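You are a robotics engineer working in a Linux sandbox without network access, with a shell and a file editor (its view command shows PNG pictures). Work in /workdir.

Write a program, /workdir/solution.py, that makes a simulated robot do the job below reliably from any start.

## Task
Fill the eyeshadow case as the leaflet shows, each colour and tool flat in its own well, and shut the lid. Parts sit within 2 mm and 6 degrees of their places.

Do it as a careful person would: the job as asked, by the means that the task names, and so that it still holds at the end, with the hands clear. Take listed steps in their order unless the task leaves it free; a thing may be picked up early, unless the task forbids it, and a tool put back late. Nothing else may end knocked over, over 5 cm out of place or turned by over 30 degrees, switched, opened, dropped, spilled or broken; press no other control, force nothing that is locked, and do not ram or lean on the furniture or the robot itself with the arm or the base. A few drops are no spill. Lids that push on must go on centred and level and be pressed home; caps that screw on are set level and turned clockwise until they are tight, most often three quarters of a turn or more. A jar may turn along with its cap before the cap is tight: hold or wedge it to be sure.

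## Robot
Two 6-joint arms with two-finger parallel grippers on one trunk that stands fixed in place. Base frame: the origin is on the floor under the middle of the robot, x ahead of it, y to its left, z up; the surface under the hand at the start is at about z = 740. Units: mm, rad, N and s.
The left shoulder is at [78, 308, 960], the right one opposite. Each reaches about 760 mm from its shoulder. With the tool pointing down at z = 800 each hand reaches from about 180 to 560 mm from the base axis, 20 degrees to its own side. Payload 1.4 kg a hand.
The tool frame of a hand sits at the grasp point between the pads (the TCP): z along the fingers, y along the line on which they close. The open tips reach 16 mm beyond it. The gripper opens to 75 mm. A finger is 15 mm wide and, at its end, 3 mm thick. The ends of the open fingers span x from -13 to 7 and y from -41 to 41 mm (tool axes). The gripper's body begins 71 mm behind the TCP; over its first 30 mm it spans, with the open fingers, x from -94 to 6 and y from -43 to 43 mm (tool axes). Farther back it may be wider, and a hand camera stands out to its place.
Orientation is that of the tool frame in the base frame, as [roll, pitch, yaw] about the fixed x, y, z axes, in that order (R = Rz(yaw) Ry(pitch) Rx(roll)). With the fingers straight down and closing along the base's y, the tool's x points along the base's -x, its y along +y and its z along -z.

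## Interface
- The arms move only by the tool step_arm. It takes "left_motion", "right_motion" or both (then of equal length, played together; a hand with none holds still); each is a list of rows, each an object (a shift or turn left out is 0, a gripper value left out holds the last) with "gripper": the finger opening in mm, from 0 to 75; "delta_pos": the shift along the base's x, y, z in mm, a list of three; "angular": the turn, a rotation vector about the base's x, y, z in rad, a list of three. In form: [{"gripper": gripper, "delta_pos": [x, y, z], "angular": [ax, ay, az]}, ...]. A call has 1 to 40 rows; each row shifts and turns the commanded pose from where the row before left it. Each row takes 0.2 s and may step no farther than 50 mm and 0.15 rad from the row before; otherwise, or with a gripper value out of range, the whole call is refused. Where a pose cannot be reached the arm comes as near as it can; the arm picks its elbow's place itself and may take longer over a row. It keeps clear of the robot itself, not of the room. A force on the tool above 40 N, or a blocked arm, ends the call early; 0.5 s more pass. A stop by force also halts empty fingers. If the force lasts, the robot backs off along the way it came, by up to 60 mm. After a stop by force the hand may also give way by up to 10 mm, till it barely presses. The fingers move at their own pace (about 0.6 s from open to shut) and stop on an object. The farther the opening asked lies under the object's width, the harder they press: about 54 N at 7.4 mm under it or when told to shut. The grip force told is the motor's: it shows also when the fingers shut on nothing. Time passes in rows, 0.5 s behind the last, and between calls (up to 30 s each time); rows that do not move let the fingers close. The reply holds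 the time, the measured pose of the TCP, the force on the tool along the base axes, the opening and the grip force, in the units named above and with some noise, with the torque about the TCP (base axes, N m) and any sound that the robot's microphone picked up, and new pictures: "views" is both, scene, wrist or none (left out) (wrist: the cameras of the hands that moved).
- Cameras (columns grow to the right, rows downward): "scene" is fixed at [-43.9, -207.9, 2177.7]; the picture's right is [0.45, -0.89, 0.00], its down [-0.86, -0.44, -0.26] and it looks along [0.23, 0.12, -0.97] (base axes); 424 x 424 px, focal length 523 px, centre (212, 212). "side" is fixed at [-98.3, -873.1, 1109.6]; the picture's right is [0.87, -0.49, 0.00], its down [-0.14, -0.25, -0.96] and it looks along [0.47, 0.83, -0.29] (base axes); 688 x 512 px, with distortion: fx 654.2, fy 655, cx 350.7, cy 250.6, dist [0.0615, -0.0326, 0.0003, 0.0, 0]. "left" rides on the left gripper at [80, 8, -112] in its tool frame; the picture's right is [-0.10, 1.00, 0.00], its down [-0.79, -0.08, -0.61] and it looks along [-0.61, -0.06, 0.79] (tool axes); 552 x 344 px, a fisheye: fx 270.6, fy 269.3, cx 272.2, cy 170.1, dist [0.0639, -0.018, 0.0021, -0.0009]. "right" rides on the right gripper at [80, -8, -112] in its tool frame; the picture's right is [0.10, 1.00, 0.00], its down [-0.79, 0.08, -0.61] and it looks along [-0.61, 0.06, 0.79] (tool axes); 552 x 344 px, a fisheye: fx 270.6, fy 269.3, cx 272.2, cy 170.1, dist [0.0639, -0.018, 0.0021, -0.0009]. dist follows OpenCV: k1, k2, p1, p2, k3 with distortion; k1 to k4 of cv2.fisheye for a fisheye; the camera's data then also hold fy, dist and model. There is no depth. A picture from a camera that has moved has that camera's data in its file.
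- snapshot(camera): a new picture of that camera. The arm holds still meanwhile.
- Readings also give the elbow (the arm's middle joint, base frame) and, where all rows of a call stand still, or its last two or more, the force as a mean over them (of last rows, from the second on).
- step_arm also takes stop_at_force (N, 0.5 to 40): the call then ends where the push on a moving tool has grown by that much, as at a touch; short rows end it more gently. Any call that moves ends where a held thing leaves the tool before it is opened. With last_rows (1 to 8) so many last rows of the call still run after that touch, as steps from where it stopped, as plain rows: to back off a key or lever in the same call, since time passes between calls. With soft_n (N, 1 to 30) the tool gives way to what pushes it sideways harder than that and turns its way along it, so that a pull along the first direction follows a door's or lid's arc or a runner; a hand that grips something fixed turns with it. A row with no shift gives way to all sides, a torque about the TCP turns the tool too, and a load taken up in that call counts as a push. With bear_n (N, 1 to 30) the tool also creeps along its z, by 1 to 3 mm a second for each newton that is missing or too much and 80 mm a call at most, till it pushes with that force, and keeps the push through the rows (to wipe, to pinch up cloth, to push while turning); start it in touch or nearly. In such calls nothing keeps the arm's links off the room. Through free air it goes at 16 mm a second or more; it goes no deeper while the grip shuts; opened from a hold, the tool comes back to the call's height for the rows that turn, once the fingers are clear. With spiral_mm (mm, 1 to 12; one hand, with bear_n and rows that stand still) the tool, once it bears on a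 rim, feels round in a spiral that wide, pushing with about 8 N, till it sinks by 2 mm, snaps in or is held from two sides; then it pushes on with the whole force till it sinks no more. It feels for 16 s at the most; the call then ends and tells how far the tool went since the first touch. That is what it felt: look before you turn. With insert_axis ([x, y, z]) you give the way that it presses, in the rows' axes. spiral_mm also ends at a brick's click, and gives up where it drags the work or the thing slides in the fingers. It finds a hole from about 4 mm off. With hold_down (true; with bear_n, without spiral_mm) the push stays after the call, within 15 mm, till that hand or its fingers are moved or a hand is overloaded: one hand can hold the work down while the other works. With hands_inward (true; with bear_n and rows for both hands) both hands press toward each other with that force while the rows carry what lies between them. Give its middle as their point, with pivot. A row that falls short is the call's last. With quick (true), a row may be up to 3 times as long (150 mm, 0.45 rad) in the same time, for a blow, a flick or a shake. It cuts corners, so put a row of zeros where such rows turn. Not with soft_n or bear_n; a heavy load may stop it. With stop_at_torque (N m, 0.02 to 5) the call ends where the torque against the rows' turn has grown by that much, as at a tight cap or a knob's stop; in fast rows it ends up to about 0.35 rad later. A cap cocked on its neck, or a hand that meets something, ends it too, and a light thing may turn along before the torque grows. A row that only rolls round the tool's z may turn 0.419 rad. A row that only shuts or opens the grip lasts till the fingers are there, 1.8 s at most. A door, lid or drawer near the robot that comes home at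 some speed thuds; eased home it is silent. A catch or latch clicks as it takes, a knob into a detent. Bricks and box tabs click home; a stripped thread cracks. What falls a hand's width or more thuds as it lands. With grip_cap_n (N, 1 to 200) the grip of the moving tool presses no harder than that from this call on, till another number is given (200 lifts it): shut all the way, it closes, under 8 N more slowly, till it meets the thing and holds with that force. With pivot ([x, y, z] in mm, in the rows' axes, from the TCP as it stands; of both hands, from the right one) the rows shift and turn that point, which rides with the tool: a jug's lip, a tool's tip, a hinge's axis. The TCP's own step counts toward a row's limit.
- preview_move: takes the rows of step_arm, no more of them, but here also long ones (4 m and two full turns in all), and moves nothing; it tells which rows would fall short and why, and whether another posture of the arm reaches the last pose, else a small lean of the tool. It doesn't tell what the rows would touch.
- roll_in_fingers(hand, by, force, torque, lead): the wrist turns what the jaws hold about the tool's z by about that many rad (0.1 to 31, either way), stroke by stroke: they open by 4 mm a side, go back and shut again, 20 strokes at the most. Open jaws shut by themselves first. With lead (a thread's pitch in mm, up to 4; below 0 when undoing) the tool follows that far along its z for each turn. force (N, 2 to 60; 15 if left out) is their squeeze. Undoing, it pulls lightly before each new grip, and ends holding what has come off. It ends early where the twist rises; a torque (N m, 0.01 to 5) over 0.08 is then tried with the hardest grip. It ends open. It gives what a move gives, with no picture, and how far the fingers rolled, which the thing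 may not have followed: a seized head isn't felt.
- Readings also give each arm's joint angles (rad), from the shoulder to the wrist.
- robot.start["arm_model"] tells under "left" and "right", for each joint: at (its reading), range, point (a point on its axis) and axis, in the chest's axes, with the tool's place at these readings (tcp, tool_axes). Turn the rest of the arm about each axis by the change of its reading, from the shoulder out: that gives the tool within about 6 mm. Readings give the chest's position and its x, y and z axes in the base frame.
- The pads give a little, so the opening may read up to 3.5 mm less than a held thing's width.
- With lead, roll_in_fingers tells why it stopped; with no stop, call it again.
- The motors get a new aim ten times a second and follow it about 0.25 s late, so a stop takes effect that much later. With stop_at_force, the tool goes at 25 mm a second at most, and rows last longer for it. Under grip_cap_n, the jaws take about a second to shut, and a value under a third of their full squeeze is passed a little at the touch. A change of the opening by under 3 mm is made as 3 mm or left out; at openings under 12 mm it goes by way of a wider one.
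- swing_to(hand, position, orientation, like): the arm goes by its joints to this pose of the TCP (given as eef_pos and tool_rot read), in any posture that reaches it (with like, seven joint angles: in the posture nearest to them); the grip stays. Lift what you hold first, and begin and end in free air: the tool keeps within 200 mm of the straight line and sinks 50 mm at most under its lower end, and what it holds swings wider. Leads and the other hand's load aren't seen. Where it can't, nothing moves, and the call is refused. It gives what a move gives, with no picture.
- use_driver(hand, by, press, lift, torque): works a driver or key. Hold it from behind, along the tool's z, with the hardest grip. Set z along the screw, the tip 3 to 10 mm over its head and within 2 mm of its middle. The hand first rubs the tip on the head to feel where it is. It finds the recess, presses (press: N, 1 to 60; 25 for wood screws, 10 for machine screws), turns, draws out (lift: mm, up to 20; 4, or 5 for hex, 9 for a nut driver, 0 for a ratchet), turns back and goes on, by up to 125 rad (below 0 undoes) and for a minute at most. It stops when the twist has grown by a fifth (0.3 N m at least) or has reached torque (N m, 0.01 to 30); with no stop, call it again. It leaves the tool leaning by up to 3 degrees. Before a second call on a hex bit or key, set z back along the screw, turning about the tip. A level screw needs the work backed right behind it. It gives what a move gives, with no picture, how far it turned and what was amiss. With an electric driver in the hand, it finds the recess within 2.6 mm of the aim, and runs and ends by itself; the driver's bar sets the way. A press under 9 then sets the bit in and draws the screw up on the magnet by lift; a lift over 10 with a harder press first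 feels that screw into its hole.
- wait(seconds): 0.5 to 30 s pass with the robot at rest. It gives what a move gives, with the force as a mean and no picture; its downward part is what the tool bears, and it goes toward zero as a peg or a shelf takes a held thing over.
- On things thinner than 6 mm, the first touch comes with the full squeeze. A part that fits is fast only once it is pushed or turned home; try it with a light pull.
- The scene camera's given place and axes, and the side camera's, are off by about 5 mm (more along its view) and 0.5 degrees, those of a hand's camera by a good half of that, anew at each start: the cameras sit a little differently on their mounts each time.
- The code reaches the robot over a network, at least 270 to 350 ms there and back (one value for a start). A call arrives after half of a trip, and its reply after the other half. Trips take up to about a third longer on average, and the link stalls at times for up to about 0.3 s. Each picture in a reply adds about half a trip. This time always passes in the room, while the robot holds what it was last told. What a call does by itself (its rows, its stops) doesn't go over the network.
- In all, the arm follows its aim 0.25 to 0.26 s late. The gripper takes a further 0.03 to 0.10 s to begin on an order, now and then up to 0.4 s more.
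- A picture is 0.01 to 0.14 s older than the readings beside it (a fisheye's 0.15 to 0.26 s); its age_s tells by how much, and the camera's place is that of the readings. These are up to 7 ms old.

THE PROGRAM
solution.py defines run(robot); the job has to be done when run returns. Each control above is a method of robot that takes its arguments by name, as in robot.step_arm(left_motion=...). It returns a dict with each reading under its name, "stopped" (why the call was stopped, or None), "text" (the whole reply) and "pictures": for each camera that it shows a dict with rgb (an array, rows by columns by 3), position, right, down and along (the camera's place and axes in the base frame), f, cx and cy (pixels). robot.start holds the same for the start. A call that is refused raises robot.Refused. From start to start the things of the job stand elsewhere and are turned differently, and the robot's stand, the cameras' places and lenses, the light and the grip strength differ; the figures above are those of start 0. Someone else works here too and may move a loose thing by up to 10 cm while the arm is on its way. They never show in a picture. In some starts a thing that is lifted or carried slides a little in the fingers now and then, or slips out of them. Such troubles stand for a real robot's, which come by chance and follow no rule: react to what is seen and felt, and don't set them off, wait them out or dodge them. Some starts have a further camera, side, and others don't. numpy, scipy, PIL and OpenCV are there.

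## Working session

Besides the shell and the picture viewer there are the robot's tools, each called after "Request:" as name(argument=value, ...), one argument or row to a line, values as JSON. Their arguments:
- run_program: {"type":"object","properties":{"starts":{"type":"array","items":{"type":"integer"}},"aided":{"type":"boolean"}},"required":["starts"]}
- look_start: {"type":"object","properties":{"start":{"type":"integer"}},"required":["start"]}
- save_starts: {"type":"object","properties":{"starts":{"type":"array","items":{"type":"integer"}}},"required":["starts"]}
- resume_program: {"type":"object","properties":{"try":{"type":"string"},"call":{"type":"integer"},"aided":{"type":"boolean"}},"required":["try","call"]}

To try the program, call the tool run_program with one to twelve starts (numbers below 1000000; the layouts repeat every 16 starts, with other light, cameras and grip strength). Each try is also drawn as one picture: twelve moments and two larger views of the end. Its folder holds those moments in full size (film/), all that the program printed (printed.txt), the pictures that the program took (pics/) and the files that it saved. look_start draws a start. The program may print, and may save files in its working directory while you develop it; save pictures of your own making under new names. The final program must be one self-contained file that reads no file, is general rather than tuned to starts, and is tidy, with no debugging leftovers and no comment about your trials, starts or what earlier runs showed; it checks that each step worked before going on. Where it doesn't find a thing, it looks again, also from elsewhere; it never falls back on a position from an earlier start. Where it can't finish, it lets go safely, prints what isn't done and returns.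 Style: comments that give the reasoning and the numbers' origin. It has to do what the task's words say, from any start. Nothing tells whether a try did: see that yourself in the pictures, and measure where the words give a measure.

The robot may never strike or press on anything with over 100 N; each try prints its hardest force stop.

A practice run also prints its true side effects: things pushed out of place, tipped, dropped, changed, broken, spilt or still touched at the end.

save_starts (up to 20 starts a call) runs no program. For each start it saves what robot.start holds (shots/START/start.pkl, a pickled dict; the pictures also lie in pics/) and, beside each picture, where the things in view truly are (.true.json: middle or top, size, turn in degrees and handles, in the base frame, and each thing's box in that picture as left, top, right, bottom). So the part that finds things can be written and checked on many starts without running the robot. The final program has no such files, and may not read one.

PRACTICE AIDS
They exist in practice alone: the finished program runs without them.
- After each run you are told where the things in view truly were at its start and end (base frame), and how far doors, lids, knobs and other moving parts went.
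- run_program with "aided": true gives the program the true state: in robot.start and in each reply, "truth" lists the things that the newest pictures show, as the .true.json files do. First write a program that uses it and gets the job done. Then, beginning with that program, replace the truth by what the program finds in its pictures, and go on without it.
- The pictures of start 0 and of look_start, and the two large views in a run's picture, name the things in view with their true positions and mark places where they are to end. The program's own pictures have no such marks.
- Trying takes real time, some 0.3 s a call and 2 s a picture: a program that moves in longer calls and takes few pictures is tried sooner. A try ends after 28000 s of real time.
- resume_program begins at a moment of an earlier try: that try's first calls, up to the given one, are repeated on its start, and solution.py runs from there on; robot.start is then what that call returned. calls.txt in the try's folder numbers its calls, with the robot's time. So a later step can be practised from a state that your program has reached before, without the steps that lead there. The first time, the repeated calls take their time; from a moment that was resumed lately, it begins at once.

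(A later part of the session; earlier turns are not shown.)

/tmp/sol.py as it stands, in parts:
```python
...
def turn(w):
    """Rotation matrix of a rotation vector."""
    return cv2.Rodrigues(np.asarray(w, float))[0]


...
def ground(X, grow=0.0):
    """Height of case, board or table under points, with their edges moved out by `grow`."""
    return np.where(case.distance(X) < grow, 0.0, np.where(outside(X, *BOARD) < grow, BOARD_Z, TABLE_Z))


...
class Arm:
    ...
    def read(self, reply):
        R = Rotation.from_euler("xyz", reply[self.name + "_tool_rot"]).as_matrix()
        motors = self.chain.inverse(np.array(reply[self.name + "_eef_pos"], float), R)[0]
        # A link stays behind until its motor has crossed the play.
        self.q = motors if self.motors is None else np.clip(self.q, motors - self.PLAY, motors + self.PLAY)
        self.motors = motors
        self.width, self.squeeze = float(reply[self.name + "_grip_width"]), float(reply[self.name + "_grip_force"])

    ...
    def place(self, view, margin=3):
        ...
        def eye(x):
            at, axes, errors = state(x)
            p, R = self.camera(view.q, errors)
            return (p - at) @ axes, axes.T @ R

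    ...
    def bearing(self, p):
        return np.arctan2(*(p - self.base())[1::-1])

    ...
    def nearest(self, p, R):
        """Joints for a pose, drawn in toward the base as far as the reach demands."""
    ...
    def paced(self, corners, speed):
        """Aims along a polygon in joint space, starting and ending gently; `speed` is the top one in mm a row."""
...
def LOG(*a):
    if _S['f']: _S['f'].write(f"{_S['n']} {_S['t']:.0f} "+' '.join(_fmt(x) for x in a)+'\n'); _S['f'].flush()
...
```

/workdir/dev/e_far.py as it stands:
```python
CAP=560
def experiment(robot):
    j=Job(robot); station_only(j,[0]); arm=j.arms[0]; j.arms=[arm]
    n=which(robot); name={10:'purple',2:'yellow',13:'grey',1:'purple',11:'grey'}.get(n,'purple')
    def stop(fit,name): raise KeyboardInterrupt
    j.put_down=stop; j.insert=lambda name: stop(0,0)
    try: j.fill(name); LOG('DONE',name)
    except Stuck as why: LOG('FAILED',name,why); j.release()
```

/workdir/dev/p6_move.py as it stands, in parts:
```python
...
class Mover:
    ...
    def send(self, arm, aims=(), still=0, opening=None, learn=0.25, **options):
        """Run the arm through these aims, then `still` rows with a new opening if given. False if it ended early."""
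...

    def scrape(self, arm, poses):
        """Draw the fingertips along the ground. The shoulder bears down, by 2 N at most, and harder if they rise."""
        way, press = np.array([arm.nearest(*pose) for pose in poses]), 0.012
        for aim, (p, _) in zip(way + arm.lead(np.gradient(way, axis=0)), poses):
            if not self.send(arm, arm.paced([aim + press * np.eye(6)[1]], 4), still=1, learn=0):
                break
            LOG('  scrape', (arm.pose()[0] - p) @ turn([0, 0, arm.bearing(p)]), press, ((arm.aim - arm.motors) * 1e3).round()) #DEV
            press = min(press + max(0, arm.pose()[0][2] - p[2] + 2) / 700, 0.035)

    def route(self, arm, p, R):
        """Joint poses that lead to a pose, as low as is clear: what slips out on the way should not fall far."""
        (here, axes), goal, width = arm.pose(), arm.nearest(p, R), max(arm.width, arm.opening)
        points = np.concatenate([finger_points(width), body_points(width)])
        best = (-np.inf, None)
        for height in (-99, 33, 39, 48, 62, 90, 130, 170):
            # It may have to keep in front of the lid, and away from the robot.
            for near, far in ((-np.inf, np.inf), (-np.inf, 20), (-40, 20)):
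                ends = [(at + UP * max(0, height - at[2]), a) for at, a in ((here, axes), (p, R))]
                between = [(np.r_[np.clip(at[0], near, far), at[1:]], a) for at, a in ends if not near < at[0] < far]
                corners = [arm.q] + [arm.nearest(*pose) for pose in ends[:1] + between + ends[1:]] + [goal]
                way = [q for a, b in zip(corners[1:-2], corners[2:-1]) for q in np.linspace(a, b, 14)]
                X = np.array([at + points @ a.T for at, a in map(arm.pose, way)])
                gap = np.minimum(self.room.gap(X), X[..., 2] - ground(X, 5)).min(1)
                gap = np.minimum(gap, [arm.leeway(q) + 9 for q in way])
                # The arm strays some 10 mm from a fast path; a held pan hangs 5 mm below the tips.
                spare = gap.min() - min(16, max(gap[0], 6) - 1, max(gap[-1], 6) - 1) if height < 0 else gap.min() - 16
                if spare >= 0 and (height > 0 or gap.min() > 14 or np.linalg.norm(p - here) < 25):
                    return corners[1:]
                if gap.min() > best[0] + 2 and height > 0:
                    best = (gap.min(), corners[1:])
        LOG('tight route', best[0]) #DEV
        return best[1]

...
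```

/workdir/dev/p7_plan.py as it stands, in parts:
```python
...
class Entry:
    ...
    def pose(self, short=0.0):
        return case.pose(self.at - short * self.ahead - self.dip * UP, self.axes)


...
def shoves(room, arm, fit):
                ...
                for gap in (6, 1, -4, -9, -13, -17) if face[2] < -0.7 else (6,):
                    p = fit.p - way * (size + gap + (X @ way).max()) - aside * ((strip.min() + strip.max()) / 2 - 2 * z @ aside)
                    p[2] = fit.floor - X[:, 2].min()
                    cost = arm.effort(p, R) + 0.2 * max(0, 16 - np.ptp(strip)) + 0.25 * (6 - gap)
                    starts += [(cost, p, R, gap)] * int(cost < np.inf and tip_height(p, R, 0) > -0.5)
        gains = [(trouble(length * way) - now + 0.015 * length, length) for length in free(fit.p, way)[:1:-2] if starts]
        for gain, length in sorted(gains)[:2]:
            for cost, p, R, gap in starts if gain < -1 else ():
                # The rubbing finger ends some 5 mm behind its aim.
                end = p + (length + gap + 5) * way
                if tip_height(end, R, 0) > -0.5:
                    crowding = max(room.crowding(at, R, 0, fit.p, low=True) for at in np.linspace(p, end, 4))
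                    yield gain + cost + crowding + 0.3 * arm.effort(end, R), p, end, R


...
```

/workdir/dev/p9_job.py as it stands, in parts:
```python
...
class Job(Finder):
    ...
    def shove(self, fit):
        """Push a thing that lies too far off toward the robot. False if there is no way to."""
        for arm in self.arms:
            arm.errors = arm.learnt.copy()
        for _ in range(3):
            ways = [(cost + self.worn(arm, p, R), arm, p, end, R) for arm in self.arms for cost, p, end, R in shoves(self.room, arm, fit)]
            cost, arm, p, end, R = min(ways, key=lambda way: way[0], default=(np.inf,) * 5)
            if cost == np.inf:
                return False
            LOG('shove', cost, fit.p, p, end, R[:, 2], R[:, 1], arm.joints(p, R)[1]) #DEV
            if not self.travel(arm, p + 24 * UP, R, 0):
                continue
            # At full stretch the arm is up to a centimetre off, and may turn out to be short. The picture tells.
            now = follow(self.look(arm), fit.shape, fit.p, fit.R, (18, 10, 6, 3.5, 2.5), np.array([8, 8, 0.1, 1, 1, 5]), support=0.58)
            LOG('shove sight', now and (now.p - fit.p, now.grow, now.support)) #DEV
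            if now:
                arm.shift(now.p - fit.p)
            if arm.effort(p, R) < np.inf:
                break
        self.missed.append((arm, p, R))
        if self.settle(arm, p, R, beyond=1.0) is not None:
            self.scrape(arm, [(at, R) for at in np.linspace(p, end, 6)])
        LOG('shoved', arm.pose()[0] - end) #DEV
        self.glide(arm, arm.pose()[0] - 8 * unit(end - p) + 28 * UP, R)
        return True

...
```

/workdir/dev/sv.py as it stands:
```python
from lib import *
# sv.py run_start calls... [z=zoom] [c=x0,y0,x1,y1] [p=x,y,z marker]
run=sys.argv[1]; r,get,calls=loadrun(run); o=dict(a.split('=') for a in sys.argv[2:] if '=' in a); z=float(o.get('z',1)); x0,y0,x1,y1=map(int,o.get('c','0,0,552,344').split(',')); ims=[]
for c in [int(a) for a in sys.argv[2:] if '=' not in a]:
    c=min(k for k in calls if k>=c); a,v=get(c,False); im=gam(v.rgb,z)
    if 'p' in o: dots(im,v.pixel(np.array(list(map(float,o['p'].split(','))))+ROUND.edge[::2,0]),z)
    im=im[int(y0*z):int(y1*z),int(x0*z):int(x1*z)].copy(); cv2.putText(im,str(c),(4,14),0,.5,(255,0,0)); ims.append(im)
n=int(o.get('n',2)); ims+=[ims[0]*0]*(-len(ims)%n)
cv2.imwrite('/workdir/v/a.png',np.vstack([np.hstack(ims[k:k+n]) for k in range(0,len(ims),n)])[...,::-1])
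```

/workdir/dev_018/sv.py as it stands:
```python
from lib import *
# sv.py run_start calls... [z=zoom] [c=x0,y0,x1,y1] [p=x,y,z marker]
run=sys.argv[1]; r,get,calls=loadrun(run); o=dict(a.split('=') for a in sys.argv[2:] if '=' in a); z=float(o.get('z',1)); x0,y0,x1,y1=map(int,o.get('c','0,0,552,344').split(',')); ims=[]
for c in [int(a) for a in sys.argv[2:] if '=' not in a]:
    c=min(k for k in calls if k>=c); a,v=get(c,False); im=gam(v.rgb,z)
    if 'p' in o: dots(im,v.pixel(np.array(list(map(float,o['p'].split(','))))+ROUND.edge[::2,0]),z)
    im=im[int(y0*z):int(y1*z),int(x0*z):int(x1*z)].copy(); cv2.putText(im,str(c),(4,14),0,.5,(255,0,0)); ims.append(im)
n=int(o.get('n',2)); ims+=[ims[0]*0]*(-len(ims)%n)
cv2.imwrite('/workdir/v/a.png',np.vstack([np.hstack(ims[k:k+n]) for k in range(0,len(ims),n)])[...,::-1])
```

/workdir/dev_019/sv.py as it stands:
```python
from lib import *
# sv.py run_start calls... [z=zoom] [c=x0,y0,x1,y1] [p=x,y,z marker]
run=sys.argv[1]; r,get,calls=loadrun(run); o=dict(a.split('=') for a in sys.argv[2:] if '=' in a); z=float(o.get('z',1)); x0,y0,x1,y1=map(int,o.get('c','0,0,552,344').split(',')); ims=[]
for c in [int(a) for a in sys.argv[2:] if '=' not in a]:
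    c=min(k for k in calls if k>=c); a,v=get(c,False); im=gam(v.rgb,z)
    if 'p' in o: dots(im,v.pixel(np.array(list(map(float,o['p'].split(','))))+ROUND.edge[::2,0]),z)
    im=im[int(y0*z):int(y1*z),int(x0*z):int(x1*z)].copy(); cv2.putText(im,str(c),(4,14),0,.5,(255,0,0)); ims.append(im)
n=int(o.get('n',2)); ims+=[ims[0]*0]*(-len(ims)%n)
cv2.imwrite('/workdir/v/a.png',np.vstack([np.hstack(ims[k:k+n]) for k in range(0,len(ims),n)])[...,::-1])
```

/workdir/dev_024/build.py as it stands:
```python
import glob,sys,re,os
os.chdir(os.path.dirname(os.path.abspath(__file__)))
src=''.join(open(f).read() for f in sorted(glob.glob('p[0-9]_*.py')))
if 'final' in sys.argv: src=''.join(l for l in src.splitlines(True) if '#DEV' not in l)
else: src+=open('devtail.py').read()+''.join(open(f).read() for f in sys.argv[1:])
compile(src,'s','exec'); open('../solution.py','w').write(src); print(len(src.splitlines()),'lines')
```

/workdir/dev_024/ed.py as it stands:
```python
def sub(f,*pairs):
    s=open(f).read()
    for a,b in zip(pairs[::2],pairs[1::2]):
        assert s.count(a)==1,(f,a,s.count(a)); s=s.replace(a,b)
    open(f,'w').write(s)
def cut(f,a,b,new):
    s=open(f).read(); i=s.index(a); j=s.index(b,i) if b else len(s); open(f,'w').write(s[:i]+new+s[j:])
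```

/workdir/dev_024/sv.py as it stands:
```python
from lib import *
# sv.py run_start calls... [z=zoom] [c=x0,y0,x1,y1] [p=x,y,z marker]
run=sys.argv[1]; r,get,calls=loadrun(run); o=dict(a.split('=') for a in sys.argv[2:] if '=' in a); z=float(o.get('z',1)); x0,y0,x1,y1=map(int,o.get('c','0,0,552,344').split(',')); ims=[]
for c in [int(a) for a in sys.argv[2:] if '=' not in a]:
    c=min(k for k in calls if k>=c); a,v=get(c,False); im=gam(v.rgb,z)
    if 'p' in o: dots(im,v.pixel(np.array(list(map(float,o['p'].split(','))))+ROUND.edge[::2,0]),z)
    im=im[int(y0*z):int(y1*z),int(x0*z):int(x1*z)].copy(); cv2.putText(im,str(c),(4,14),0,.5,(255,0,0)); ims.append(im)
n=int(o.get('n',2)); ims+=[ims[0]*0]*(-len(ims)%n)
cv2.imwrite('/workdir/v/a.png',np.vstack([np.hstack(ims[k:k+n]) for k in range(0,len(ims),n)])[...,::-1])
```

```bash
cd /workdir/dev && cat > /tmp/e.py <<'E'
from ed import *
cut('p6_move.py','    def scrape(self','    def route(self','''    def scrape(self, arm, poses):
        """Draw the fingertips along the ground. The shoulder aims 6 mm under it, which bears down with about 1 N."""
        way, press = np.array([arm.nearest(*pose) for pose in poses]), 0.008
        leads = arm.lead(np.gradient(way, axis=0))
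        if way[-1, 1] > way[0, 1] - 0.03:
            leads[:, 1] = arm.lag[1, 1]
        for aim, lead, (p, _) in zip(way + leads, leads, poses):
            if not self.send(arm, arm.paced([aim + press * np.eye(6)[1]], 4), still=1, learn=0):
                break
            LOG('  scrape', (arm.pose()[0] - p) @ turn([0, 0, arm.bearing(p)]), press * 1e3, ((arm.aim - arm.motors) * 1e3).round()) #DEV
            # The other joints' friction lifts the tips by as much; the shoulder's lag beyond its own tells the load.
            high, load = arm.pose()[0][2] - p[2] + 6, (arm.aim - arm.motors - lead)[1]
            press += np.clip(min(high / 700, 0.01) - load, -0.01, 0.02)

''')
sub('p9_job.py','np.linspace(p, end, 6)])','np.linspace(p, end, 9)])')
sub('p7_plan.py','''                # The rubbing finger ends some 5 mm behind its aim.
                end = p + (length + gap + 5) * way''','''                # The rubbing finger ends some 7 mm behind its aim.
                end = p + (length + gap + 7) * way''')
E
python3 -c "exec(open('/tmp/e.py').read())" && cd .. && python3 dev/build.py e_far.py
```

```text
2392 lines
```

Request:
run_program(
  starts=[26,58,90,106],
  aided=true,
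)

```text
start 26: the program ran to its end; ended at 414 s after 126 calls; force stops 0; side effects: eye purple is still touched; picture: runs/033_start26/film.png
truly, at the start (base frame, mm): white eyeshadow pan middle [374.0, 237.0, 751.0], turned 88.0 degrees; yellow eyeshadow pan middle [691.0, 83.0, 756.0], turned -31.0 degrees; orange eyeshadow pan middle [370.0, 61.0, 753.0], turned -93.0 degrees; red eyeshadow pan middle [533.0, 239.0, 751.0], turned 92.0 degrees; pink eyeshadow pan middle [370.0, 189.0, 754.0], turned -90.0 degrees; purple eyeshadow pan middle [746.0, 201.0, 745.0], turned -125.0 degrees; green eyeshadow pan middle [510.0, 124.0, 756.0], turned -103.0 degrees; teal eyeshadow pan middle [562.0, 95.0, 756.0], turned 41.0 degrees; blue eyeshadow pan middle [460.0, 114.0, 756.0], turned 95.0 degrees; grey eyeshadow pan middle [620.0, 95.0, 756.0], turned -91.0 degrees; brown eyeshadow pan middle [453.0, 241.0, 750.0], turned 104.0 degrees; black eyeshadow pan middle [353.0, 111.0, 744.0], turned 82.0 degrees; deep pearl pan middle [464.0, -513.0, 744.0], turned 0.0 degrees; deep champagne pan middle [580.0, -432.0, 756.0], turned 168.0 degrees; deep rose pan middle [389.0, -381.0, 756.0], turned -101.0 degrees; deep bronze pan middle [517.0, -329.0, 756.0], turned 16.0 degrees
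truly, at the end (base frame, mm): white eyeshadow pan middle [374.0, 237.0, 751.0], turned 88.0 degrees; yellow eyeshadow pan middle [691.0, 83.0, 756.0], turned -31.0 degrees; orange eyeshadow pan middle [370.0, 61.0, 753.0], turned -93.0 degrees; red eyeshadow pan middle [533.0, 239.0, 751.0], turned 92.0 degrees; pink eyeshadow pan middle [370.0, 189.0, 754.0], turned -90.0 degrees; purple eyeshadow pan middle [629.0, 256.0, 764.0], turned -139.0 degrees; green eyeshadow pan middle [510.0, 124.0, 756.0], turned -103.0 degrees; teal eyeshadow pan middle [562.0, 95.0, 756.0], turned 41.0 degrees; blue eyeshadow pan middle [460.0, 114.0, 756.0], turned 95.0 degrees; grey eyeshadow pan middle [620.0, 95.0, 756.0], turned -91.0 degrees; brown eyeshadow pan middle [453.0, 241.0, 750.0], turned 104.0 degrees; black eyeshadow pan middle [353.0, 111.0, 744.0], turned 82.0 degrees; deep pearl pan middle [464.0, -513.0, 744.0], turned 0.0 degrees; deep champagne pan middle [580.0, -432.0, 756.0], turned 168.0 degrees; deep rose pan middle [389.0, -381.0, 756.0], turned -101.0 degrees; deep bronze pan middle [517.0, -329.0, 756.0], turned 16.0 degrees
cap

start 58: the program ran to its end; ended at 278 s after 88 calls; force stops 0; side effects: eye purple is still touched; picture: runs/033_start58/film.png
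truly, at the start (base frame, mm): white eyeshadow pan middle [374.0, 237.0, 751.0], turned 88.0 degrees; yellow eyeshadow pan middle [691.0, 83.0, 756.0], turned -31.0 degrees; orange eyeshadow pan middle [370.0, 61.0, 753.0], turned -93.0 degrees; red eyeshadow pan middle [533.0, 239.0, 751.0], turned 92.0 degrees; pink eyeshadow pan middle [370.0, 189.0, 754.0], turned -90.0 degrees; purple eyeshadow pan middle [746.0, 201.0, 745.0], turned -125.0 degrees; green eyeshadow pan middle [510.0, 124.0, 756.0], turned -103.0 degrees; teal eyeshadow pan middle [562.0, 95.0, 756.0], turned 41.0 degrees; blue eyeshadow pan middle [460.0, 114.0, 756.0], turned 95.0 degrees; grey eyeshadow pan middle [620.0, 95.0, 756.0], turned -91.0 degrees; brown eyeshadow pan middle [453.0, 241.0, 750.0], turned 104.0 degrees; black eyeshadow pan middle [353.0, 111.0, 744.0], turned 82.0 degrees; deep pearl pan middle [464.0, -513.0, 744.0], turned 0.0 degrees; deep champagne pan middle [580.0, -432.0, 756.0], turned 168.0 degrees; deep rose pan middle [389.0, -381.0, 756.0], turned -101.0 degrees; deep bronze pan middle [517.0, -329.0, 756.0], turned 16.0 degrees
truly, at the end (base frame, mm): white eyeshadow pan middle [374.0, 237.0, 751.0], turned 88.0 degrees; yellow eyeshadow pan middle [691.0, 83.0, 756.0], turned -31.0 degrees; orange eyeshadow pan middle [370.0, 61.0, 753.0], turned -93.0 degrees; red eyeshadow pan middle [533.0, 239.0, 751.0], turned 92.0 degrees; pink eyeshadow pan middle [370.0, 189.0, 754.0], turned -90.0 degrees; purple eyeshadow pan middle [681.0, 263.0, 764.0], turned -121.0 degrees; green eyeshadow pan middle [510.0, 124.0, 756.0], turned -103.0 degrees; teal eyeshadow pan middle [562.0, 95.0, 756.0], turned 41.0 degrees; blue eyeshadow pan middle [460.0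, 114.0, 756.0], turned 95.0 degrees; grey eyeshadow pan middle [620.0, 95.0, 756.0], turned -91.0 degrees; brown eyeshadow pan middle [453.0, 241.0, 750.0], turned 104.0 degrees; black eyeshadow pan middle [353.0, 111.0, 744.0], turned 82.0 degrees; deep pearl pan middle [464.0, -513.0, 744.0], turned 0.0 degrees; deep champagne pan middle [580.0, -432.0, 756.0], turned 168.0 degrees; deep rose pan middle [389.0, -381.0, 756.0], turned -101.0 degrees; deep bronze pan middle [517.0, -329.0, 756.0], turned 16.0 degrees
cap

start 90: the program ran to its end; ended at 563 s after 175 calls; force stops 0; side effects: none; picture: runs/033_start90/film.png
truly, at the start (base frame, mm): white eyeshadow pan middle [374.0, 237.0, 751.0], turned 88.0 degrees; yellow eyeshadow pan middle [691.0, 83.0, 756.0], turned -31.0 degrees; orange eyeshadow pan middle [370.0, 61.0, 753.0], turned -93.0 degrees; red eyeshadow pan middle [533.0, 239.0, 751.0], turned 92.0 degrees; pink eyeshadow pan middle [370.0, 189.0, 754.0], turned -90.0 degrees; purple eyeshadow pan middle [746.0, 201.0, 745.0], turned -125.0 degrees; green eyeshadow pan middle [510.0, 124.0, 756.0], turned -103.0 degrees; teal eyeshadow pan middle [562.0, 95.0, 756.0], turned 41.0 degrees; blue eyeshadow pan middle [460.0, 114.0, 756.0], turned 95.0 degrees; grey eyeshadow pan middle [620.0, 95.0, 756.0], turned -91.0 degrees; brown eyeshadow pan middle [453.0, 241.0, 750.0], turned 104.0 degrees; black eyeshadow pan middle [353.0, 111.0, 744.0], turned 82.0 degrees; deep pearl pan middle [464.0, -513.0, 744.0], turned 0.0 degrees; deep champagne pan middle [580.0, -432.0, 756.0], turned 168.0 degrees; deep rose pan middle [389.0, -381.0, 756.0], turned -101.0 degrees; deep bronze pan middle [517.0, -329.0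, 756.0], turned 16.0 degrees
truly, at the end (base frame, mm): white eyeshadow pan middle [374.0, 237.0, 751.0], turned 88.0 degrees; yellow eyeshadow pan middle [691.0, 83.0, 756.0], turned -31.0 degrees; orange eyeshadow pan middle [370.0, 61.0, 753.0], turned -93.0 degrees; red eyeshadow pan middle [533.0, 239.0, 751.0], turned 92.0 degrees; pink eyeshadow pan middle [370.0, 189.0, 754.0], turned -90.0 degrees; purple eyeshadow pan middle [747.0, 215.0, 745.0], turned -121.0 degrees; green eyeshadow pan middle [510.0, 124.0, 756.0], turned -103.0 degrees; teal eyeshadow pan middle [562.0, 95.0, 756.0], turned 41.0 degrees; blue eyeshadow pan middle [460.0, 114.0, 756.0], turned 95.0 degrees; grey eyeshadow pan middle [620.0, 95.0, 756.0], turned -91.0 degrees; brown eyeshadow pan middle [453.0, 241.0, 750.0], turned 104.0 degrees; black eyeshadow pan middle [353.0, 111.0, 744.0], turned 82.0 degrees; deep pearl pan middle [464.0, -513.0, 744.0], turned 0.0 degrees; deep champagne pan middle [580.0, -432.0, 756.0], turned 168.0 degrees; deep rose pan middle [389.0, -381.0, 756.0], turned -101.0 degrees; deep bronze pan middle [517.0, -329.0, 756.0], turned 16.0 degrees
cap

start 106: the program ran to its end; ended at 305 s after 88 calls; force stops 0; side effects: eye purple is still touched; picture: runs/033_start106/film.png
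truly, at the start (base frame, mm): white eyeshadow pan middle [374.0, 237.0, 751.0], turned 88.0 degrees; yellow eyeshadow pan middle [691.0, 83.0, 756.0], turned -31.0 degrees; orange eyeshadow pan middle [370.0, 61.0, 753.0], turned -93.0 degrees; red eyeshadow pan middle [533.0, 239.0, 751.0], turned 92.0 degrees; pink eyeshadow pan middle [370.0, 189.0, 754.0], turned -90.0 degrees; purple eyeshadow pan middle [746.0, 201.0, 745.0], turned -125.0 degrees; green eyeshadow pan middle [510.0, 124.0, 756.0], turned -103.0 degrees; teal eyeshadow pan middle [562.0, 95.0, 756.0], turned 41.0 degrees; blue eyeshadow pan middle [460.0, 114.0, 756.0], turned 95.0 degrees; grey eyeshadow pan middle [620.0, 95.0, 756.0], turned -91.0 degrees; brown eyeshadow pan middle [453.0, 241.0, 750.0], turned 104.0 degrees; black eyeshadow pan middle [353.0, 111.0, 744.0], turned 82.0 degrees; deep pearl pan middle [464.0, -513.0, 744.0], turned 0.0 degrees; deep champagne pan middle [580.0, -432.0, 756.0], turned 168.0 degrees; deep rose pan middle [389.0, -381.0, 756.0], turned -101.0 degrees; deep bronze pan middle [517.0, -329.0, 756.0], turned 16.0 degrees
truly, at the end (base frame, mm): white eyeshadow pan middle [374.0, 237.0, 751.0], turned 88.0 degrees; yellow eyeshadow pan middle [691.0, 83.0, 756.0], turned -31.0 degrees; orange eyeshadow pan middle [370.0, 61.0, 753.0], turned -93.0 degrees; red eyeshadow pan middle [533.0, 239.0, 751.0], turned 92.0 degrees; pink eyeshadow pan middle [370.0, 189.0, 754.0], turned -90.0 degrees; purple eyeshadow pan middle [680.0, 268.0, 763.0], turned -117.0 degrees; green eyeshadow pan middle [510.0, 124.0, 756.0], turned -103.0 degrees; teal eyeshadow pan middle [562.0, 95.0, 756.0], turned 41.0 degrees; blue eyeshadow pan middle [460.0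, 114.0, 756.0], turned 95.0 degrees; grey eyeshadow pan middle [620.0, 95.0, 756.0], turned -91.0 degrees; brown eyeshadow pan middle [453.0, 241.0, 750.0], turned 104.0 degrees; black eyeshadow pan middle [353.0, 111.0, 744.0], turned 82.0 degrees; deep pearl pan middle [464.0, -513.0, 744.0], turned 0.0 degrees; deep champagne pan middle [580.0, -432.0, 756.0], turned 168.0 degrees; deep rose pan middle [389.0, -381.0, 756.0], turned -101.0 degrees; deep bronze pan middle [517.0, -329.0, 756.0], turned 16.0 degrees
cap
```

```bash
cd /workdir; grep -v " note \|calibrated\|not still" runs/033_start90/log.txt | cut -c1-150 | grep -v "plan purple inf" | head -52; cd dev; python3 sv.py 033_start90 33 49 z=1.3
```

```text
35 121 found purple [256.29 313.45 -10.62] [ 0. -0.  1.] -19.60 True 2.44
35 121 shove 5.11 [256.29 313.45 -10.62] [248.39 288.62  -6.66] [255.91 341.08  -6.66] [ 0.77 -0.11 -0.63] [ 0.62 -0.09  0.78] 4.90
37 134 shove sight ([ 2.72  0.43 -0.  ] -0.32 1.00)
38 138   settle [ 0.15 -4.28  3.68] [ -7.18   3.07   9.31 -14.25  -5.42  -0.41] [  2.  22. -11.  -0.   5.   7.] [ 0.  1. -1.  0.  0.  0.]
39 140   scrape [ 4.06  0.07 10.43] 8.00 [-3.  8. -7. 10. -6. -3.]
40 142   scrape [ 2.88 -0.58 10.86] -2.00 [ -4.  10. -27.  16.  -9.  -8.]
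41 145   scrape [ 6.11 -0.26 18.41] -12.00 [-3. -8. 12. -6. -8. -6.]
42 147   scrape [ 5.78 -0.92 18.56] -13.62 [-5. -1. -6.  6. -8. -7.]
43 149   scrape [ 5.8  -0.61 19.83] -21.32 [-3. -7. -1. -2. -5. -8.]
44 151   scrape [ 7.15 -0.29 24.73] -23.02 [-3. -2. -3.  1. -5. -8.]
45 153   scrape [ 8.9  -0.85 30.84] -30.17 [ -4.  -9.  17. -15.  -8.  -5.]
46 155   scrape [ 8.06 -0.88 29.67] -30.20 [ -5.  -5.  10. -13.  -9.  -6.]
47 157   scrape [ 7.64 -1.17 29.2 ] -32.63 [ -6.  -5.   3.  -8. -12. -13.]
47 157 shoved [ 7.48 -1.95 29.2 ]
54 172 found purple [254.56 316.54 -10.6 ] [ 0. -0.  1.] -19.60 True 1.85
54 172 shove 6.54 [254.56 316.54 -10.6 ] [246.76 291.68  -6.66] [254.07 344.17  -6.66] [ 0.77 -0.11 -0.63] [ 0.62 -0.09  0.78] 7.01
56 187 shove sight ([ 3.24 -2.36 -0.  ] -0.33 1.00)
57 191   settle [ 0.02 -1.13  0.75] [-1.25 -1.58  8.65 -9.67  1.34 -0.43] [ 3. 16. -1. -2.  9. 10.] [ 0.  1. -1.  0.  0.  0.]
58 193   scrape [ 0.76 -0.81  2.12] 8.00 [ -5.   4. -21.   9.  -8.  -7.]
59 196   scrape [ 2.81 -0.88  5.07] -2.00 [ -5. -22.  24. -16.  -8.  -5.]
60 198   scrape [3.6  0.23 9.39] 11.32 [-4.  6.  3. -3. -9. -3.]
61 200   scrape [ 1.71 -0.39  5.2 ] 1.32 [ -4.   1. -20.  13.  -9.  -5.]
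62 202   scrape [ 2.07 -0.09  6.26] -8.37 [ -3. -11. -11.   3.  -7.  -7.]
63 204   scrape [ 2.65 -0.26  8.24] -6.87 [-4. -9. -5. -1. -6. -8.]
64 206   scrape [3.26 0.07 9.11] -7.09 [ -3. -11.   1.  -3.  -6.  -9.]
65 209   scrape [2.93 0.16 9.76] -4.83 [-4. -2. -8.  1. -8. -7.]
66 211   scrape [ 4.17  0.05 10.14] -10.13 [ -4. -16.  10.  -5.  -7.  -6.]
66 211 shoved [ 4.15 -0.38 10.14]
71 226 found purple [256.81 314.87 -10.62] [ 0. -0.  1.] -19.60 True 2.42
71 226 shove 9.55 [256.81 314.87 -10.62] [248.96 290.02  -6.66] [256.37 342.5   -6.66] [ 0.77 -0.11 -0.63] [ 0.62 -0.09  0.78] 4.59
74 240 shove sight ([ 2.6   0.65 -0.  ] -0.32 1.00)
75 244   settle [-1.41 -2.62 -5.07] [ -4.63 -18.97  25.28 -16.03  -3.62   0.54] [  4.  -5.  21. -10.   7.   6.] [ 0.  1. -1.  0.  0.  0.]
76 247   scrape [1.47 0.16 5.03] 8.00 [ -3.   9. -26.  12.  -5.  -5.]
77 249   scrape [ 2.58 -0.73  5.4 ] -2.00 [ -3. -24.  26. -19.  -4.  -8.]
78 251   scrape [ 2.09 -1.09  5.57] 9.81 [ -5.   3. -13.  12. -10.  -8.]
79 254   scrape [ 1.59 -1.04  4.38] -0.19 [ -5. -13.   1.  -2. -11.  -9.]
80 256   scrape [ 2.53 -0.43  7.37] 0.50 [ -5. -10.   3.  -3. -11. -10.]
81 258   scrape [ 3.12 -0.81  9.95] -2.19 [ -6.  -4. -10.   8. -12. -10.]
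82 260   scrape [ 3.79 -0.97 12.04] -10.77 [ -5. -12.   1.  -2.  -9.  -5.]
83 262   scrape [ 3.86 -0.32 12.69] -10.30 [ -5. -13.   8.  -8. -11.  -6.]
84 264   scrape [ 3.55 -0.63 13.14] -8.30 [ -5.  -5.  -0.  -4. -12.  -6.]
84 264 shoved [ 3.47 -0.99 13.14]
93 292 found purple [255.71 315.32 -10.61] [ 0. -0.  1.] -19.60 True 2.43
93 292 shove 10.89 [255.71 315.32 -10.61] [247.86 290.47  -6.66] [255.26 342.95  -6.66] [ 0.77 -0.11 -0.63] [ 0.62 -0.09  0.78] 5.73
96 307 shove sight ([ 2.94  0.3  -0.  ] -0.35 1.00)
97 310   settle [ 0.87 -3.83  3.09] [ -5.67 -12.51  40.46 -30.71  -1.92  -1.36] [  3.   0.  33. -24.   9.   6.] [ 0.  1. -1.  0.  0.  0.]
98 313   scrape [ 1.79 -0.81  4.26] 8.00 [ -5.   6. -29.  16.  -7.  -6.]
99 315   scrape [ 2.27 -0.07  8.63] -2.00 [ -3.   5. -28.   9.  -7.  -5.]
100 318   scrape [ 5.98 -0.38 17.01] -12.00 [ -3. -12.   8.  -8.  -8.  -4.]
101 320   scrape [ 5.66 -1.16 18.8 ] -11.80 [ -5.   3. -19.   9.  -8.  -7.]
102 322   scrape [ 7.14 -0.81 20.07] -21.80 [ -3. -17.   8.  -5.  -5.  -7.]
103 324   scrape [ 6.34 -0.94 20.22] -16.05 [-4. -6. -2. -3. -7. -8.]
```

View /workdir/v/a.png

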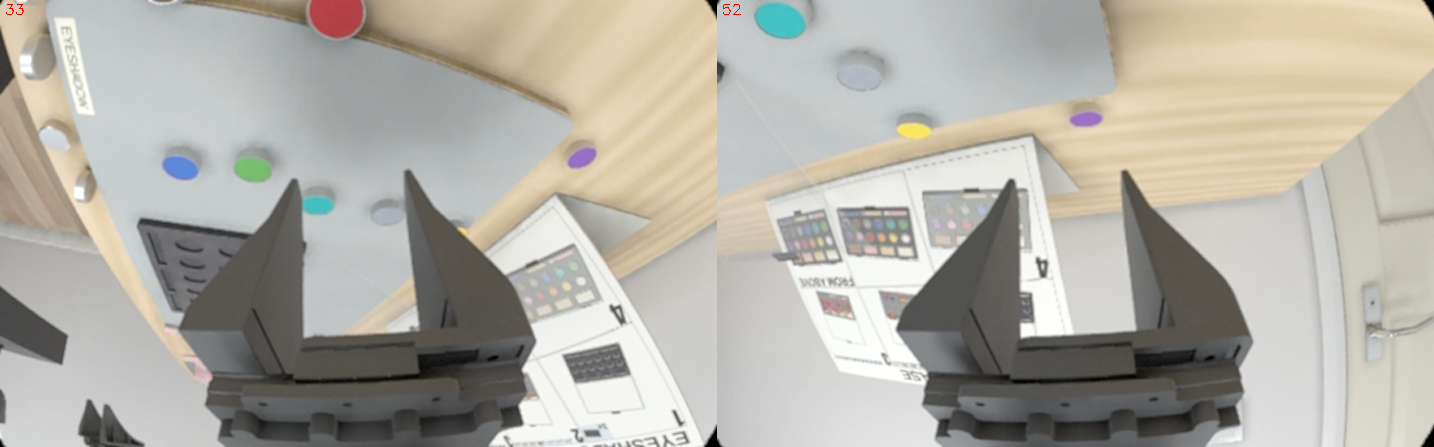

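```bash
cd /workdir/dev && cat > /tmp/e.py <<'E'
from ed import *
cut('p6_move.py','    def scrape(self','    def route(self','''    def scrape(self, arm, places, R):
        """Draw the fingertips along the ground, from place to place.

        At full stretch friction lifts them by up to a centimetre, so each step starts from the height as it reads.
        The shoulder, with its lever of 700 mm, aims 5 mm too low, which bears down with about 1 N.
        """
        for last, p in zip([places[0], *places], places):
            goal = arm.nearest(p, R)
            goal[1] += arm.q[1] - arm.nearest(last, R)[1] + (arm.pose()[0][2] - last[2] + 5) / 700
            if not self.send(arm, arm.paced([goal + arm.lead(goal - arm.q)], 4), still=1, learn=0):
                break
            LOG('  scrape', (arm.pose()[0] - p) @ turn([0, 0, arm.bearing(p)]), (goal - arm.q) * 1e3, ((arm.aim - arm.motors) * 1e3).round()) #DEV

''')
sub('p9_job.py','self.scrape(arm, [(at, R) for at in np.linspace(p, end, 9)])','self.scrape(arm, np.linspace(p, end, 9), R)')
E
python3 -c "exec(open('/tmp/e.py').read())" && cd .. && python3 dev/build.py e_far.py;  grep -v " note \|calibrated\|not still" runs/033_start26/log.txt | cut -c1-150 | grep -v "plan purple inf\|scrape" | head -40
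```

```text
2391 lines
31 95 found purple [253.48 315.56 -10.66] [ 0. -0.  1.] -19.60 True 2.21
31 95 shove -1.04 [253.48 315.56 -10.66] [255.56 291.73  -5.61] [239.45 383.33  -5.61] [ 0.83 -0.12 -0.54] [0.53 0.44 0.72] 2.45
34 109 shove sight ([ 6.19 -2.08  0.  ] -0.35 0.94)
34 109 shove 5.89 [253.48 315.56 -10.66] [245.59 290.73  -6.66] [253.08 343.19  -6.66] [ 0.77 -0.11 -0.63] [ 0.62 -0.09  0.78] 2.21
36 119 shove sight ([ 1.38 -0.89 -0.  ] -0.34 0.98)
36 119 shove 7.30 [253.48 315.56 -10.66] [245.83 290.7   -7.07] [253.37 343.16  -7.07] [ 0.79 -0.11 -0.6 ] [ 0.6  -0.09  0.8 ] 4.76
38 128 shove sight ([-2.31  0.52 -0.  ] -0.35 1.00)
39 132   settle [ 0.24 -0.17  0.42] [  0.58  -3.67  12.85 -12.91   3.09  -1.7 ] [ 6. 16. -1. -4. 14.  6.] [ 0.  1. -1.  0.  0.  0.]
48 151 shoved [ 0.16 -0.19 -0.92]
56 174 found purple [262.85 361.04 -10.6 ] [-0. -0.  1.] -19.60 True 1.56
56 174 shove -0.79 [262.85 361.04 -10.6 ] [271.07 365.44  -6.88] [204.73 398.24  -6.88] [ 0.84 -0.06 -0.54] [-0.51  0.25 -0.82] 2.41
59 194 shove sight ([ 4.81 -2.93 -0.  ] -0.55 1.00)
59 194 shove 0.24 [262.85 361.04 -10.6 ] [268.31 367.17  -7.24] [205.67 398.42  -7.24] [ 0.85 -0.07 -0.52] [-0.49  0.25 -0.83] 3.07
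61 206 shove sight ([-1.89 -0.26 -0.01] -0.66 1.00)
62 209   settle [ 0.24 -2.67  4.16] [ -3.51  13.73 -12.35  -0.29   0.26  -0.3 ] [  5.  32. -27.   9.  13.   6.] [ 0.  1. -1.  0.  0.  0.]
71 234 shoved [-0.67 -2.13 -4.24]
77 248 found purple [259.77 361.54 -10.64] [-0. -0.  1.] -19.60 True 2.19
77 248 shove -1.45 [259.77 361.54 -10.64] [270.3  353.91  -7.94] [192.52 359.75  -7.94] [ 0.84 -0.06 -0.54] [-0.54  0.04 -0.84] 6.89
79 267 shove sight ([ 2.67 -2.25 -0.  ] -0.57 0.98)
80 271   settle [ 0.39 -0.66  2.31] [ -1.51  -2.28  20.52 -24.33  -3.06   5.39] [  3.  18.   3. -12.   8.  11.] [ 0.  1. -1.  0.  0.  0.]
89 297 shoved [ 4.12 -3.13  2.21]
97 320 found purple [199.29 372.09 -10.61] [0. 0. 1.] -19.60 True 2.29
97 320 plan purple 21.68 (left (0 50) 3.82) False
97 320 plan purple 21.68 (left (0 50) 3.82) False
97 320 shove 1.02 [199.29 372.09 -10.61] [221.13 365.67  -6.08] [148.29 370.46  -6.08] [ 0.74 -0.05 -0.67] [-0.67  0.04 -0.74] 37.45
99 345 shove sight ([-0.73 -2.37 -0.  ] -0.38 1.00)
100 348   settle [ 1.11 -1.15  1.94] [-1.56  1.57  0.16  4.45  0.48 -2.25] [  4.  17. -11. -13.  10.   3.] [ 0.  1. -1. -1.  0.  0.]
109 370 shoved [ 5.75 -2.07  0.83]
117 390 found purple [144.09 373.6  -10.56] [-0. -0.  1.] -19.60 True 1.37
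117 390 plan purple 19.18 (left (0 43) 1.66) False
117 390 plan purple 19.18 (left (0 43) 1.66) False
119 396 sight [144.09 373.6  -10.56] [ 0.05  0.41 -0.  ] [ 0.04  0.04 -0.  ] 1.00 -0.29
121 404   settle [ 1.5  -2.9  -3.32] [ -5.62 -13.47  12.01   1.67  -4.67  -4.24] [  3.  25.   3. -41.   3.   6.] [ 0.  1. -0. -1.  0.  0.]
121 404 touch [ 1.28 -3.   -3.32]
121 404 sight [144.14 374.01 -10.56] [2.41 1.06 0.  ] [ 0.05  0.02 -0.  ] 1.00 -0.09
122 405 blind
122 405 round it [-2.71 -3.2   0.1 ]
123 408   settle [ 3.26 -2.17 -0.96] [-5.28 -9.66  8.59 12.49 -8.02 -0.58] [  3.  14.   0. -15.   2.   9.] [ 0.  1. -0. -1.  0.  0.]
123 408 round it [ 1.82 -1.88  0.34]
124 410 closed 25.50 40.60
```

Request:
run_program(
  starts=[26,74,90,106],
  aided=true,
)

```text
start 26: the program ran to its end; ended at 122 s after 34 calls; force stops 0; side effects: none; picture: runs/034_start26/film.png
truly, at the start (base frame, mm): white eyeshadow pan middle [374.0, 237.0, 751.0], turned 88.0 degrees; yellow eyeshadow pan middle [691.0, 83.0, 756.0], turned -31.0 degrees; orange eyeshadow pan middle [370.0, 61.0, 753.0], turned -93.0 degrees; red eyeshadow pan middle [533.0, 239.0, 751.0], turned 92.0 degrees; pink eyeshadow pan middle [370.0, 189.0, 754.0], turned -90.0 degrees; purple eyeshadow pan middle [746.0, 201.0, 745.0], turned -125.0 degrees; green eyeshadow pan middle [510.0, 124.0, 756.0], turned -103.0 degrees; teal eyeshadow pan middle [562.0, 95.0, 756.0], turned 41.0 degrees; blue eyeshadow pan middle [460.0, 114.0, 756.0], turned 95.0 degrees; grey eyeshadow pan middle [620.0, 95.0, 756.0], turned -91.0 degrees; brown eyeshadow pan middle [453.0, 241.0, 750.0], turned 104.0 degrees; black eyeshadow pan middle [353.0, 111.0, 744.0], turned 82.0 degrees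; deep pearl pan middle [464.0, -513.0, 744.0], turned 0.0 degrees; deep champagne pan middle [580.0, -432.0, 756.0], turned 168.0 degrees; deep rose pan middle [389.0, -381.0, 756.0], turned -101.0 degrees; deep bronze pan middle [517.0, -329.0, 756.0], turned 16.0 degrees
truly, at the end (base frame, mm): white eyeshadow pan middle [374.0, 237.0, 751.0], turned 88.0 degrees; yellow eyeshadow pan middle [691.0, 83.0, 756.0], turned -31.0 degrees; orange eyeshadow pan middle [370.0, 61.0, 753.0], turned -93.0 degrees; red eyeshadow pan middle [533.0, 239.0, 751.0], turned 92.0 degrees; pink eyeshadow pan middle [370.0, 189.0, 754.0], turned -90.0 degrees; purple eyeshadow pan middle [746.0, 201.0, 745.0], turned -125.0 degrees; green eyeshadow pan middle [510.0, 124.0, 756.0], turned -103.0 degrees; teal eyeshadow pan middle [562.0, 95.0, 756.0], turned 41.0 degrees; blue eyeshadow pan middle [460.0, 114.0, 756.0], turned 95.0 degrees; grey eyeshadow pan middle [620.0, 95.0, 756.0], turned -91.0 degrees; brown eyeshadow pan middle [453.0, 241.0, 750.0], turned 104.0 degrees; black eyeshadow pan middle [353.0, 111.0, 744.0], turned 82.0 degrees; deep pearl pan middle [464.0, -513.0, 744.0], turned 0.0 degrees; deep champagne pan middle [580.0, -432.0, 756.0], turned 168.0 degrees; deep rose pan middle [389.0, -381.0, 756.0], turned -101.0 degrees; deep bronze pan middle [517.0, -329.0, 756.0], turned 16.0 degrees

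start 74: the program ran to its end; ended at 454 s after 133 calls; force stops 0; side effects: eye purple is still touched; picture: runs/034_start74/film.png
truly, at the start (base frame, mm): white eyeshadow pan middle [374.0, 237.0, 751.0], turned 88.0 degrees; yellow eyeshadow pan middle [691.0, 83.0, 756.0], turned -31.0 degrees; orange eyeshadow pan middle [370.0, 61.0, 753.0], turned -93.0 degrees; red eyeshadow pan middle [533.0, 239.0, 751.0], turned 92.0 degrees; pink eyeshadow pan middle [370.0, 189.0, 754.0], turned -90.0 degrees; purple eyeshadow pan middle [746.0, 201.0, 745.0], turned -125.0 degrees; green eyeshadow pan middle [510.0, 124.0, 756.0], turned -103.0 degrees; teal eyeshadow pan middle [562.0, 95.0, 756.0], turned 41.0 degrees; blue eyeshadow pan middle [460.0, 114.0, 756.0], turned 95.0 degrees; grey eyeshadow pan middle [620.0, 95.0, 756.0], turned -91.0 degrees; brown eyeshadow pan middle [453.0, 241.0, 750.0], turned 104.0 degrees; black eyeshadow pan middle [353.0, 111.0, 744.0], turned 82.0 degrees; deep pearl pan middle [464.0, -513.0, 744.0], turned 0.0 degrees; deep champagne pan middle [580.0, -432.0, 756.0], turned 168.0 degrees; deep rose pan middle [389.0, -381.0, 756.0], turned -101.0 degrees; deep bronze pan middle [517.0, -329.0, 756.0], turned 16.0 degrees
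truly, at the end (base frame, mm): white eyeshadow pan middle [374.0, 237.0, 751.0], turned 88.0 degrees; yellow eyeshadow pan middle [691.0, 83.0, 756.0], turned -31.0 degrees; orange eyeshadow pan middle [370.0, 61.0, 753.0], turned -93.0 degrees; red eyeshadow pan middle [533.0, 239.0, 751.0], turned 92.0 degrees; pink eyeshadow pan middle [370.0, 189.0, 754.0], turned -90.0 degrees; purple eyeshadow pan middle [646.0, 270.0, 764.0], turned -107.0 degrees; green eyeshadow pan middle [510.0, 124.0, 756.0], turned -103.0 degrees; teal eyeshadow pan middle [562.0, 95.0, 756.0], turned 41.0 degrees; blue eyeshadow pan middle [460.0, 114.0, 756.0], turned 95.0 degrees; grey eyeshadow pan middle [620.0, 95.0, 756.0], turned -91.0 degrees; brown eyeshadow pan middle [453.0, 241.0, 750.0], turned 104.0 degrees; black eyeshadow pan middle [353.0, 111.0, 744.0], turned 82.0 degrees; deep pearl pan middle [464.0, -513.0, 744.0], turned 0.0 degrees; deep champagne pan middle [580.0, -432.0, 756.0], turned 168.0 degrees; deep rose pan middle [389.0, -381.0, 756.0], turned -102.0 degrees; deep bronze pan middle [517.0, -329.0, 756.0], turned 16.0 degrees
cap

start 90: the program ran to its end; ended at 292 s after 86 calls; force stops 0; side effects: eye purple is still touched; picture: runs/034_start90/film.png
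truly, at the start (base frame, mm): white eyeshadow pan middle [374.0, 237.0, 751.0], turned 88.0 degrees; yellow eyeshadow pan middle [691.0, 83.0, 756.0], turned -31.0 degrees; orange eyeshadow pan middle [370.0, 61.0, 753.0], turned -93.0 degrees; red eyeshadow pan middle [533.0, 239.0, 751.0], turned 92.0 degrees; pink eyeshadow pan middle [370.0, 189.0, 754.0], turned -90.0 degrees; purple eyeshadow pan middle [746.0, 201.0, 745.0], turned -125.0 degrees; green eyeshadow pan middle [510.0, 124.0, 756.0], turned -103.0 degrees; teal eyeshadow pan middle [562.0, 95.0, 756.0], turned 41.0 degrees; blue eyeshadow pan middle [460.0, 114.0, 756.0], turned 95.0 degrees; grey eyeshadow pan middle [620.0, 95.0, 756.0], turned -91.0 degrees; brown eyeshadow pan middle [453.0, 241.0, 750.0], turned 104.0 degrees; black eyeshadow pan middle [353.0, 111.0, 744.0], turned 82.0 degrees; deep pearl pan middle [464.0, -513.0, 744.0], turned 0.0 degrees; deep champagne pan middle [580.0, -432.0, 756.0], turned 168.0 degrees; deep rose pan middle [389.0, -381.0, 756.0], turned -101.0 degrees; deep bronze pan middle [517.0, -329.0, 756.0], turned 16.0 degrees
truly, at the end (base frame, mm): white eyeshadow pan middle [374.0, 237.0, 751.0], turned 88.0 degrees; yellow eyeshadow pan middle [691.0, 83.0, 756.0], turned -31.0 degrees; orange eyeshadow pan middle [370.0, 61.0, 753.0], turned -93.0 degrees; red eyeshadow pan middle [533.0, 239.0, 751.0], turned 92.0 degrees; pink eyeshadow pan middle [370.0, 189.0, 754.0], turned -90.0 degrees; purple eyeshadow pan middle [676.0, 268.0, 758.0], turned -129.0 degrees; green eyeshadow pan middle [510.0, 124.0, 756.0], turned -103.0 degrees; teal eyeshadow pan middle [562.0, 95.0, 756.0], turned 41.0 degrees; blue eyeshadow pan middle [476.0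, 163.0, 756.0], turned 95.0 degrees; grey eyeshadow pan middle [620.0, 95.0, 756.0], turned -91.0 degrees; brown eyeshadow pan middle [453.0, 241.0, 750.0], turned 104.0 degrees; black eyeshadow pan middle [353.0, 111.0, 744.0], turned 82.0 degrees; deep pearl pan middle [464.0, -513.0, 744.0], turned 0.0 degrees; deep champagne pan middle [580.0, -432.0, 756.0], turned 168.0 degrees; deep rose pan middle [389.0, -381.0, 756.0], turned -101.0 degrees; deep bronze pan middle [517.0, -329.0, 756.0], turned 16.0 degrees
cap

start 106: the program ran to its end; ended at 246 s after 72 calls; force stops 0; side effects: none; picture: runs/034_start106/film.png
truly, at the start (base frame, mm): white eyeshadow pan middle [374.0, 237.0, 751.0], turned 88.0 degrees; yellow eyeshadow pan middle [691.0, 83.0, 756.0], turned -31.0 degrees; orange eyeshadow pan middle [370.0, 61.0, 753.0], turned -93.0 degrees; red eyeshadow pan middle [533.0, 239.0, 751.0], turned 92.0 degrees; pink eyeshadow pan middle [370.0, 189.0, 754.0], turned -90.0 degrees; purple eyeshadow pan middle [746.0, 201.0, 745.0], turned -125.0 degrees; green eyeshadow pan middle [510.0, 124.0, 756.0], turned -103.0 degrees; teal eyeshadow pan middle [562.0, 95.0, 756.0], turned 41.0 degrees; blue eyeshadow pan middle [460.0, 114.0, 756.0], turned 95.0 degrees; grey eyeshadow pan middle [620.0, 95.0, 756.0], turned -91.0 degrees; brown eyeshadow pan middle [453.0, 241.0, 750.0], turned 104.0 degrees; black eyeshadow pan middle [353.0, 111.0, 744.0], turned 82.0 degrees; deep pearl pan middle [464.0, -513.0, 744.0], turned 0.0 degrees; deep champagne pan middle [580.0, -432.0, 756.0], turned 168.0 degrees; deep rose pan middle [389.0, -381.0, 756.0], turned -101.0 degrees; deep bronze pan middle [517.0, -329.0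, 756.0], turned 16.0 degrees
truly, at the end (base frame, mm): white eyeshadow pan middle [374.0, 237.0, 751.0], turned 88.0 degrees; yellow eyeshadow pan middle [691.0, 83.0, 756.0], turned -31.0 degrees; orange eyeshadow pan middle [370.0, 61.0, 753.0], turned -93.0 degrees; red eyeshadow pan middle [533.0, 239.0, 751.0], turned 92.0 degrees; pink eyeshadow pan middle [370.0, 189.0, 754.0], turned -90.0 degrees; purple eyeshadow pan middle [760.0, 235.0, 745.0], turned -117.0 degrees; green eyeshadow pan middle [510.0, 124.0, 756.0], turned -103.0 degrees; teal eyeshadow pan middle [562.0, 95.0, 756.0], turned 41.0 degrees; blue eyeshadow pan middle [460.0, 114.0, 756.0], turned 95.0 degrees; grey eyeshadow pan middle [620.0, 95.0, 756.0], turned -91.0 degrees; brown eyeshadow pan middle [453.0, 241.0, 750.0], turned 104.0 degrees; black eyeshadow pan middle [353.0, 111.0, 744.0], turned 82.0 degrees; deep pearl pan middle [464.0, -513.0, 744.0], turned 0.0 degrees; deep champagne pan middle [580.0, -432.0, 756.0], turned 168.0 degrees; deep rose pan middle [389.0, -381.0, 756.0], turned -101.0 degrees; deep bronze pan middle [517.0, -329.0, 756.0], turned 16.0 degrees
```

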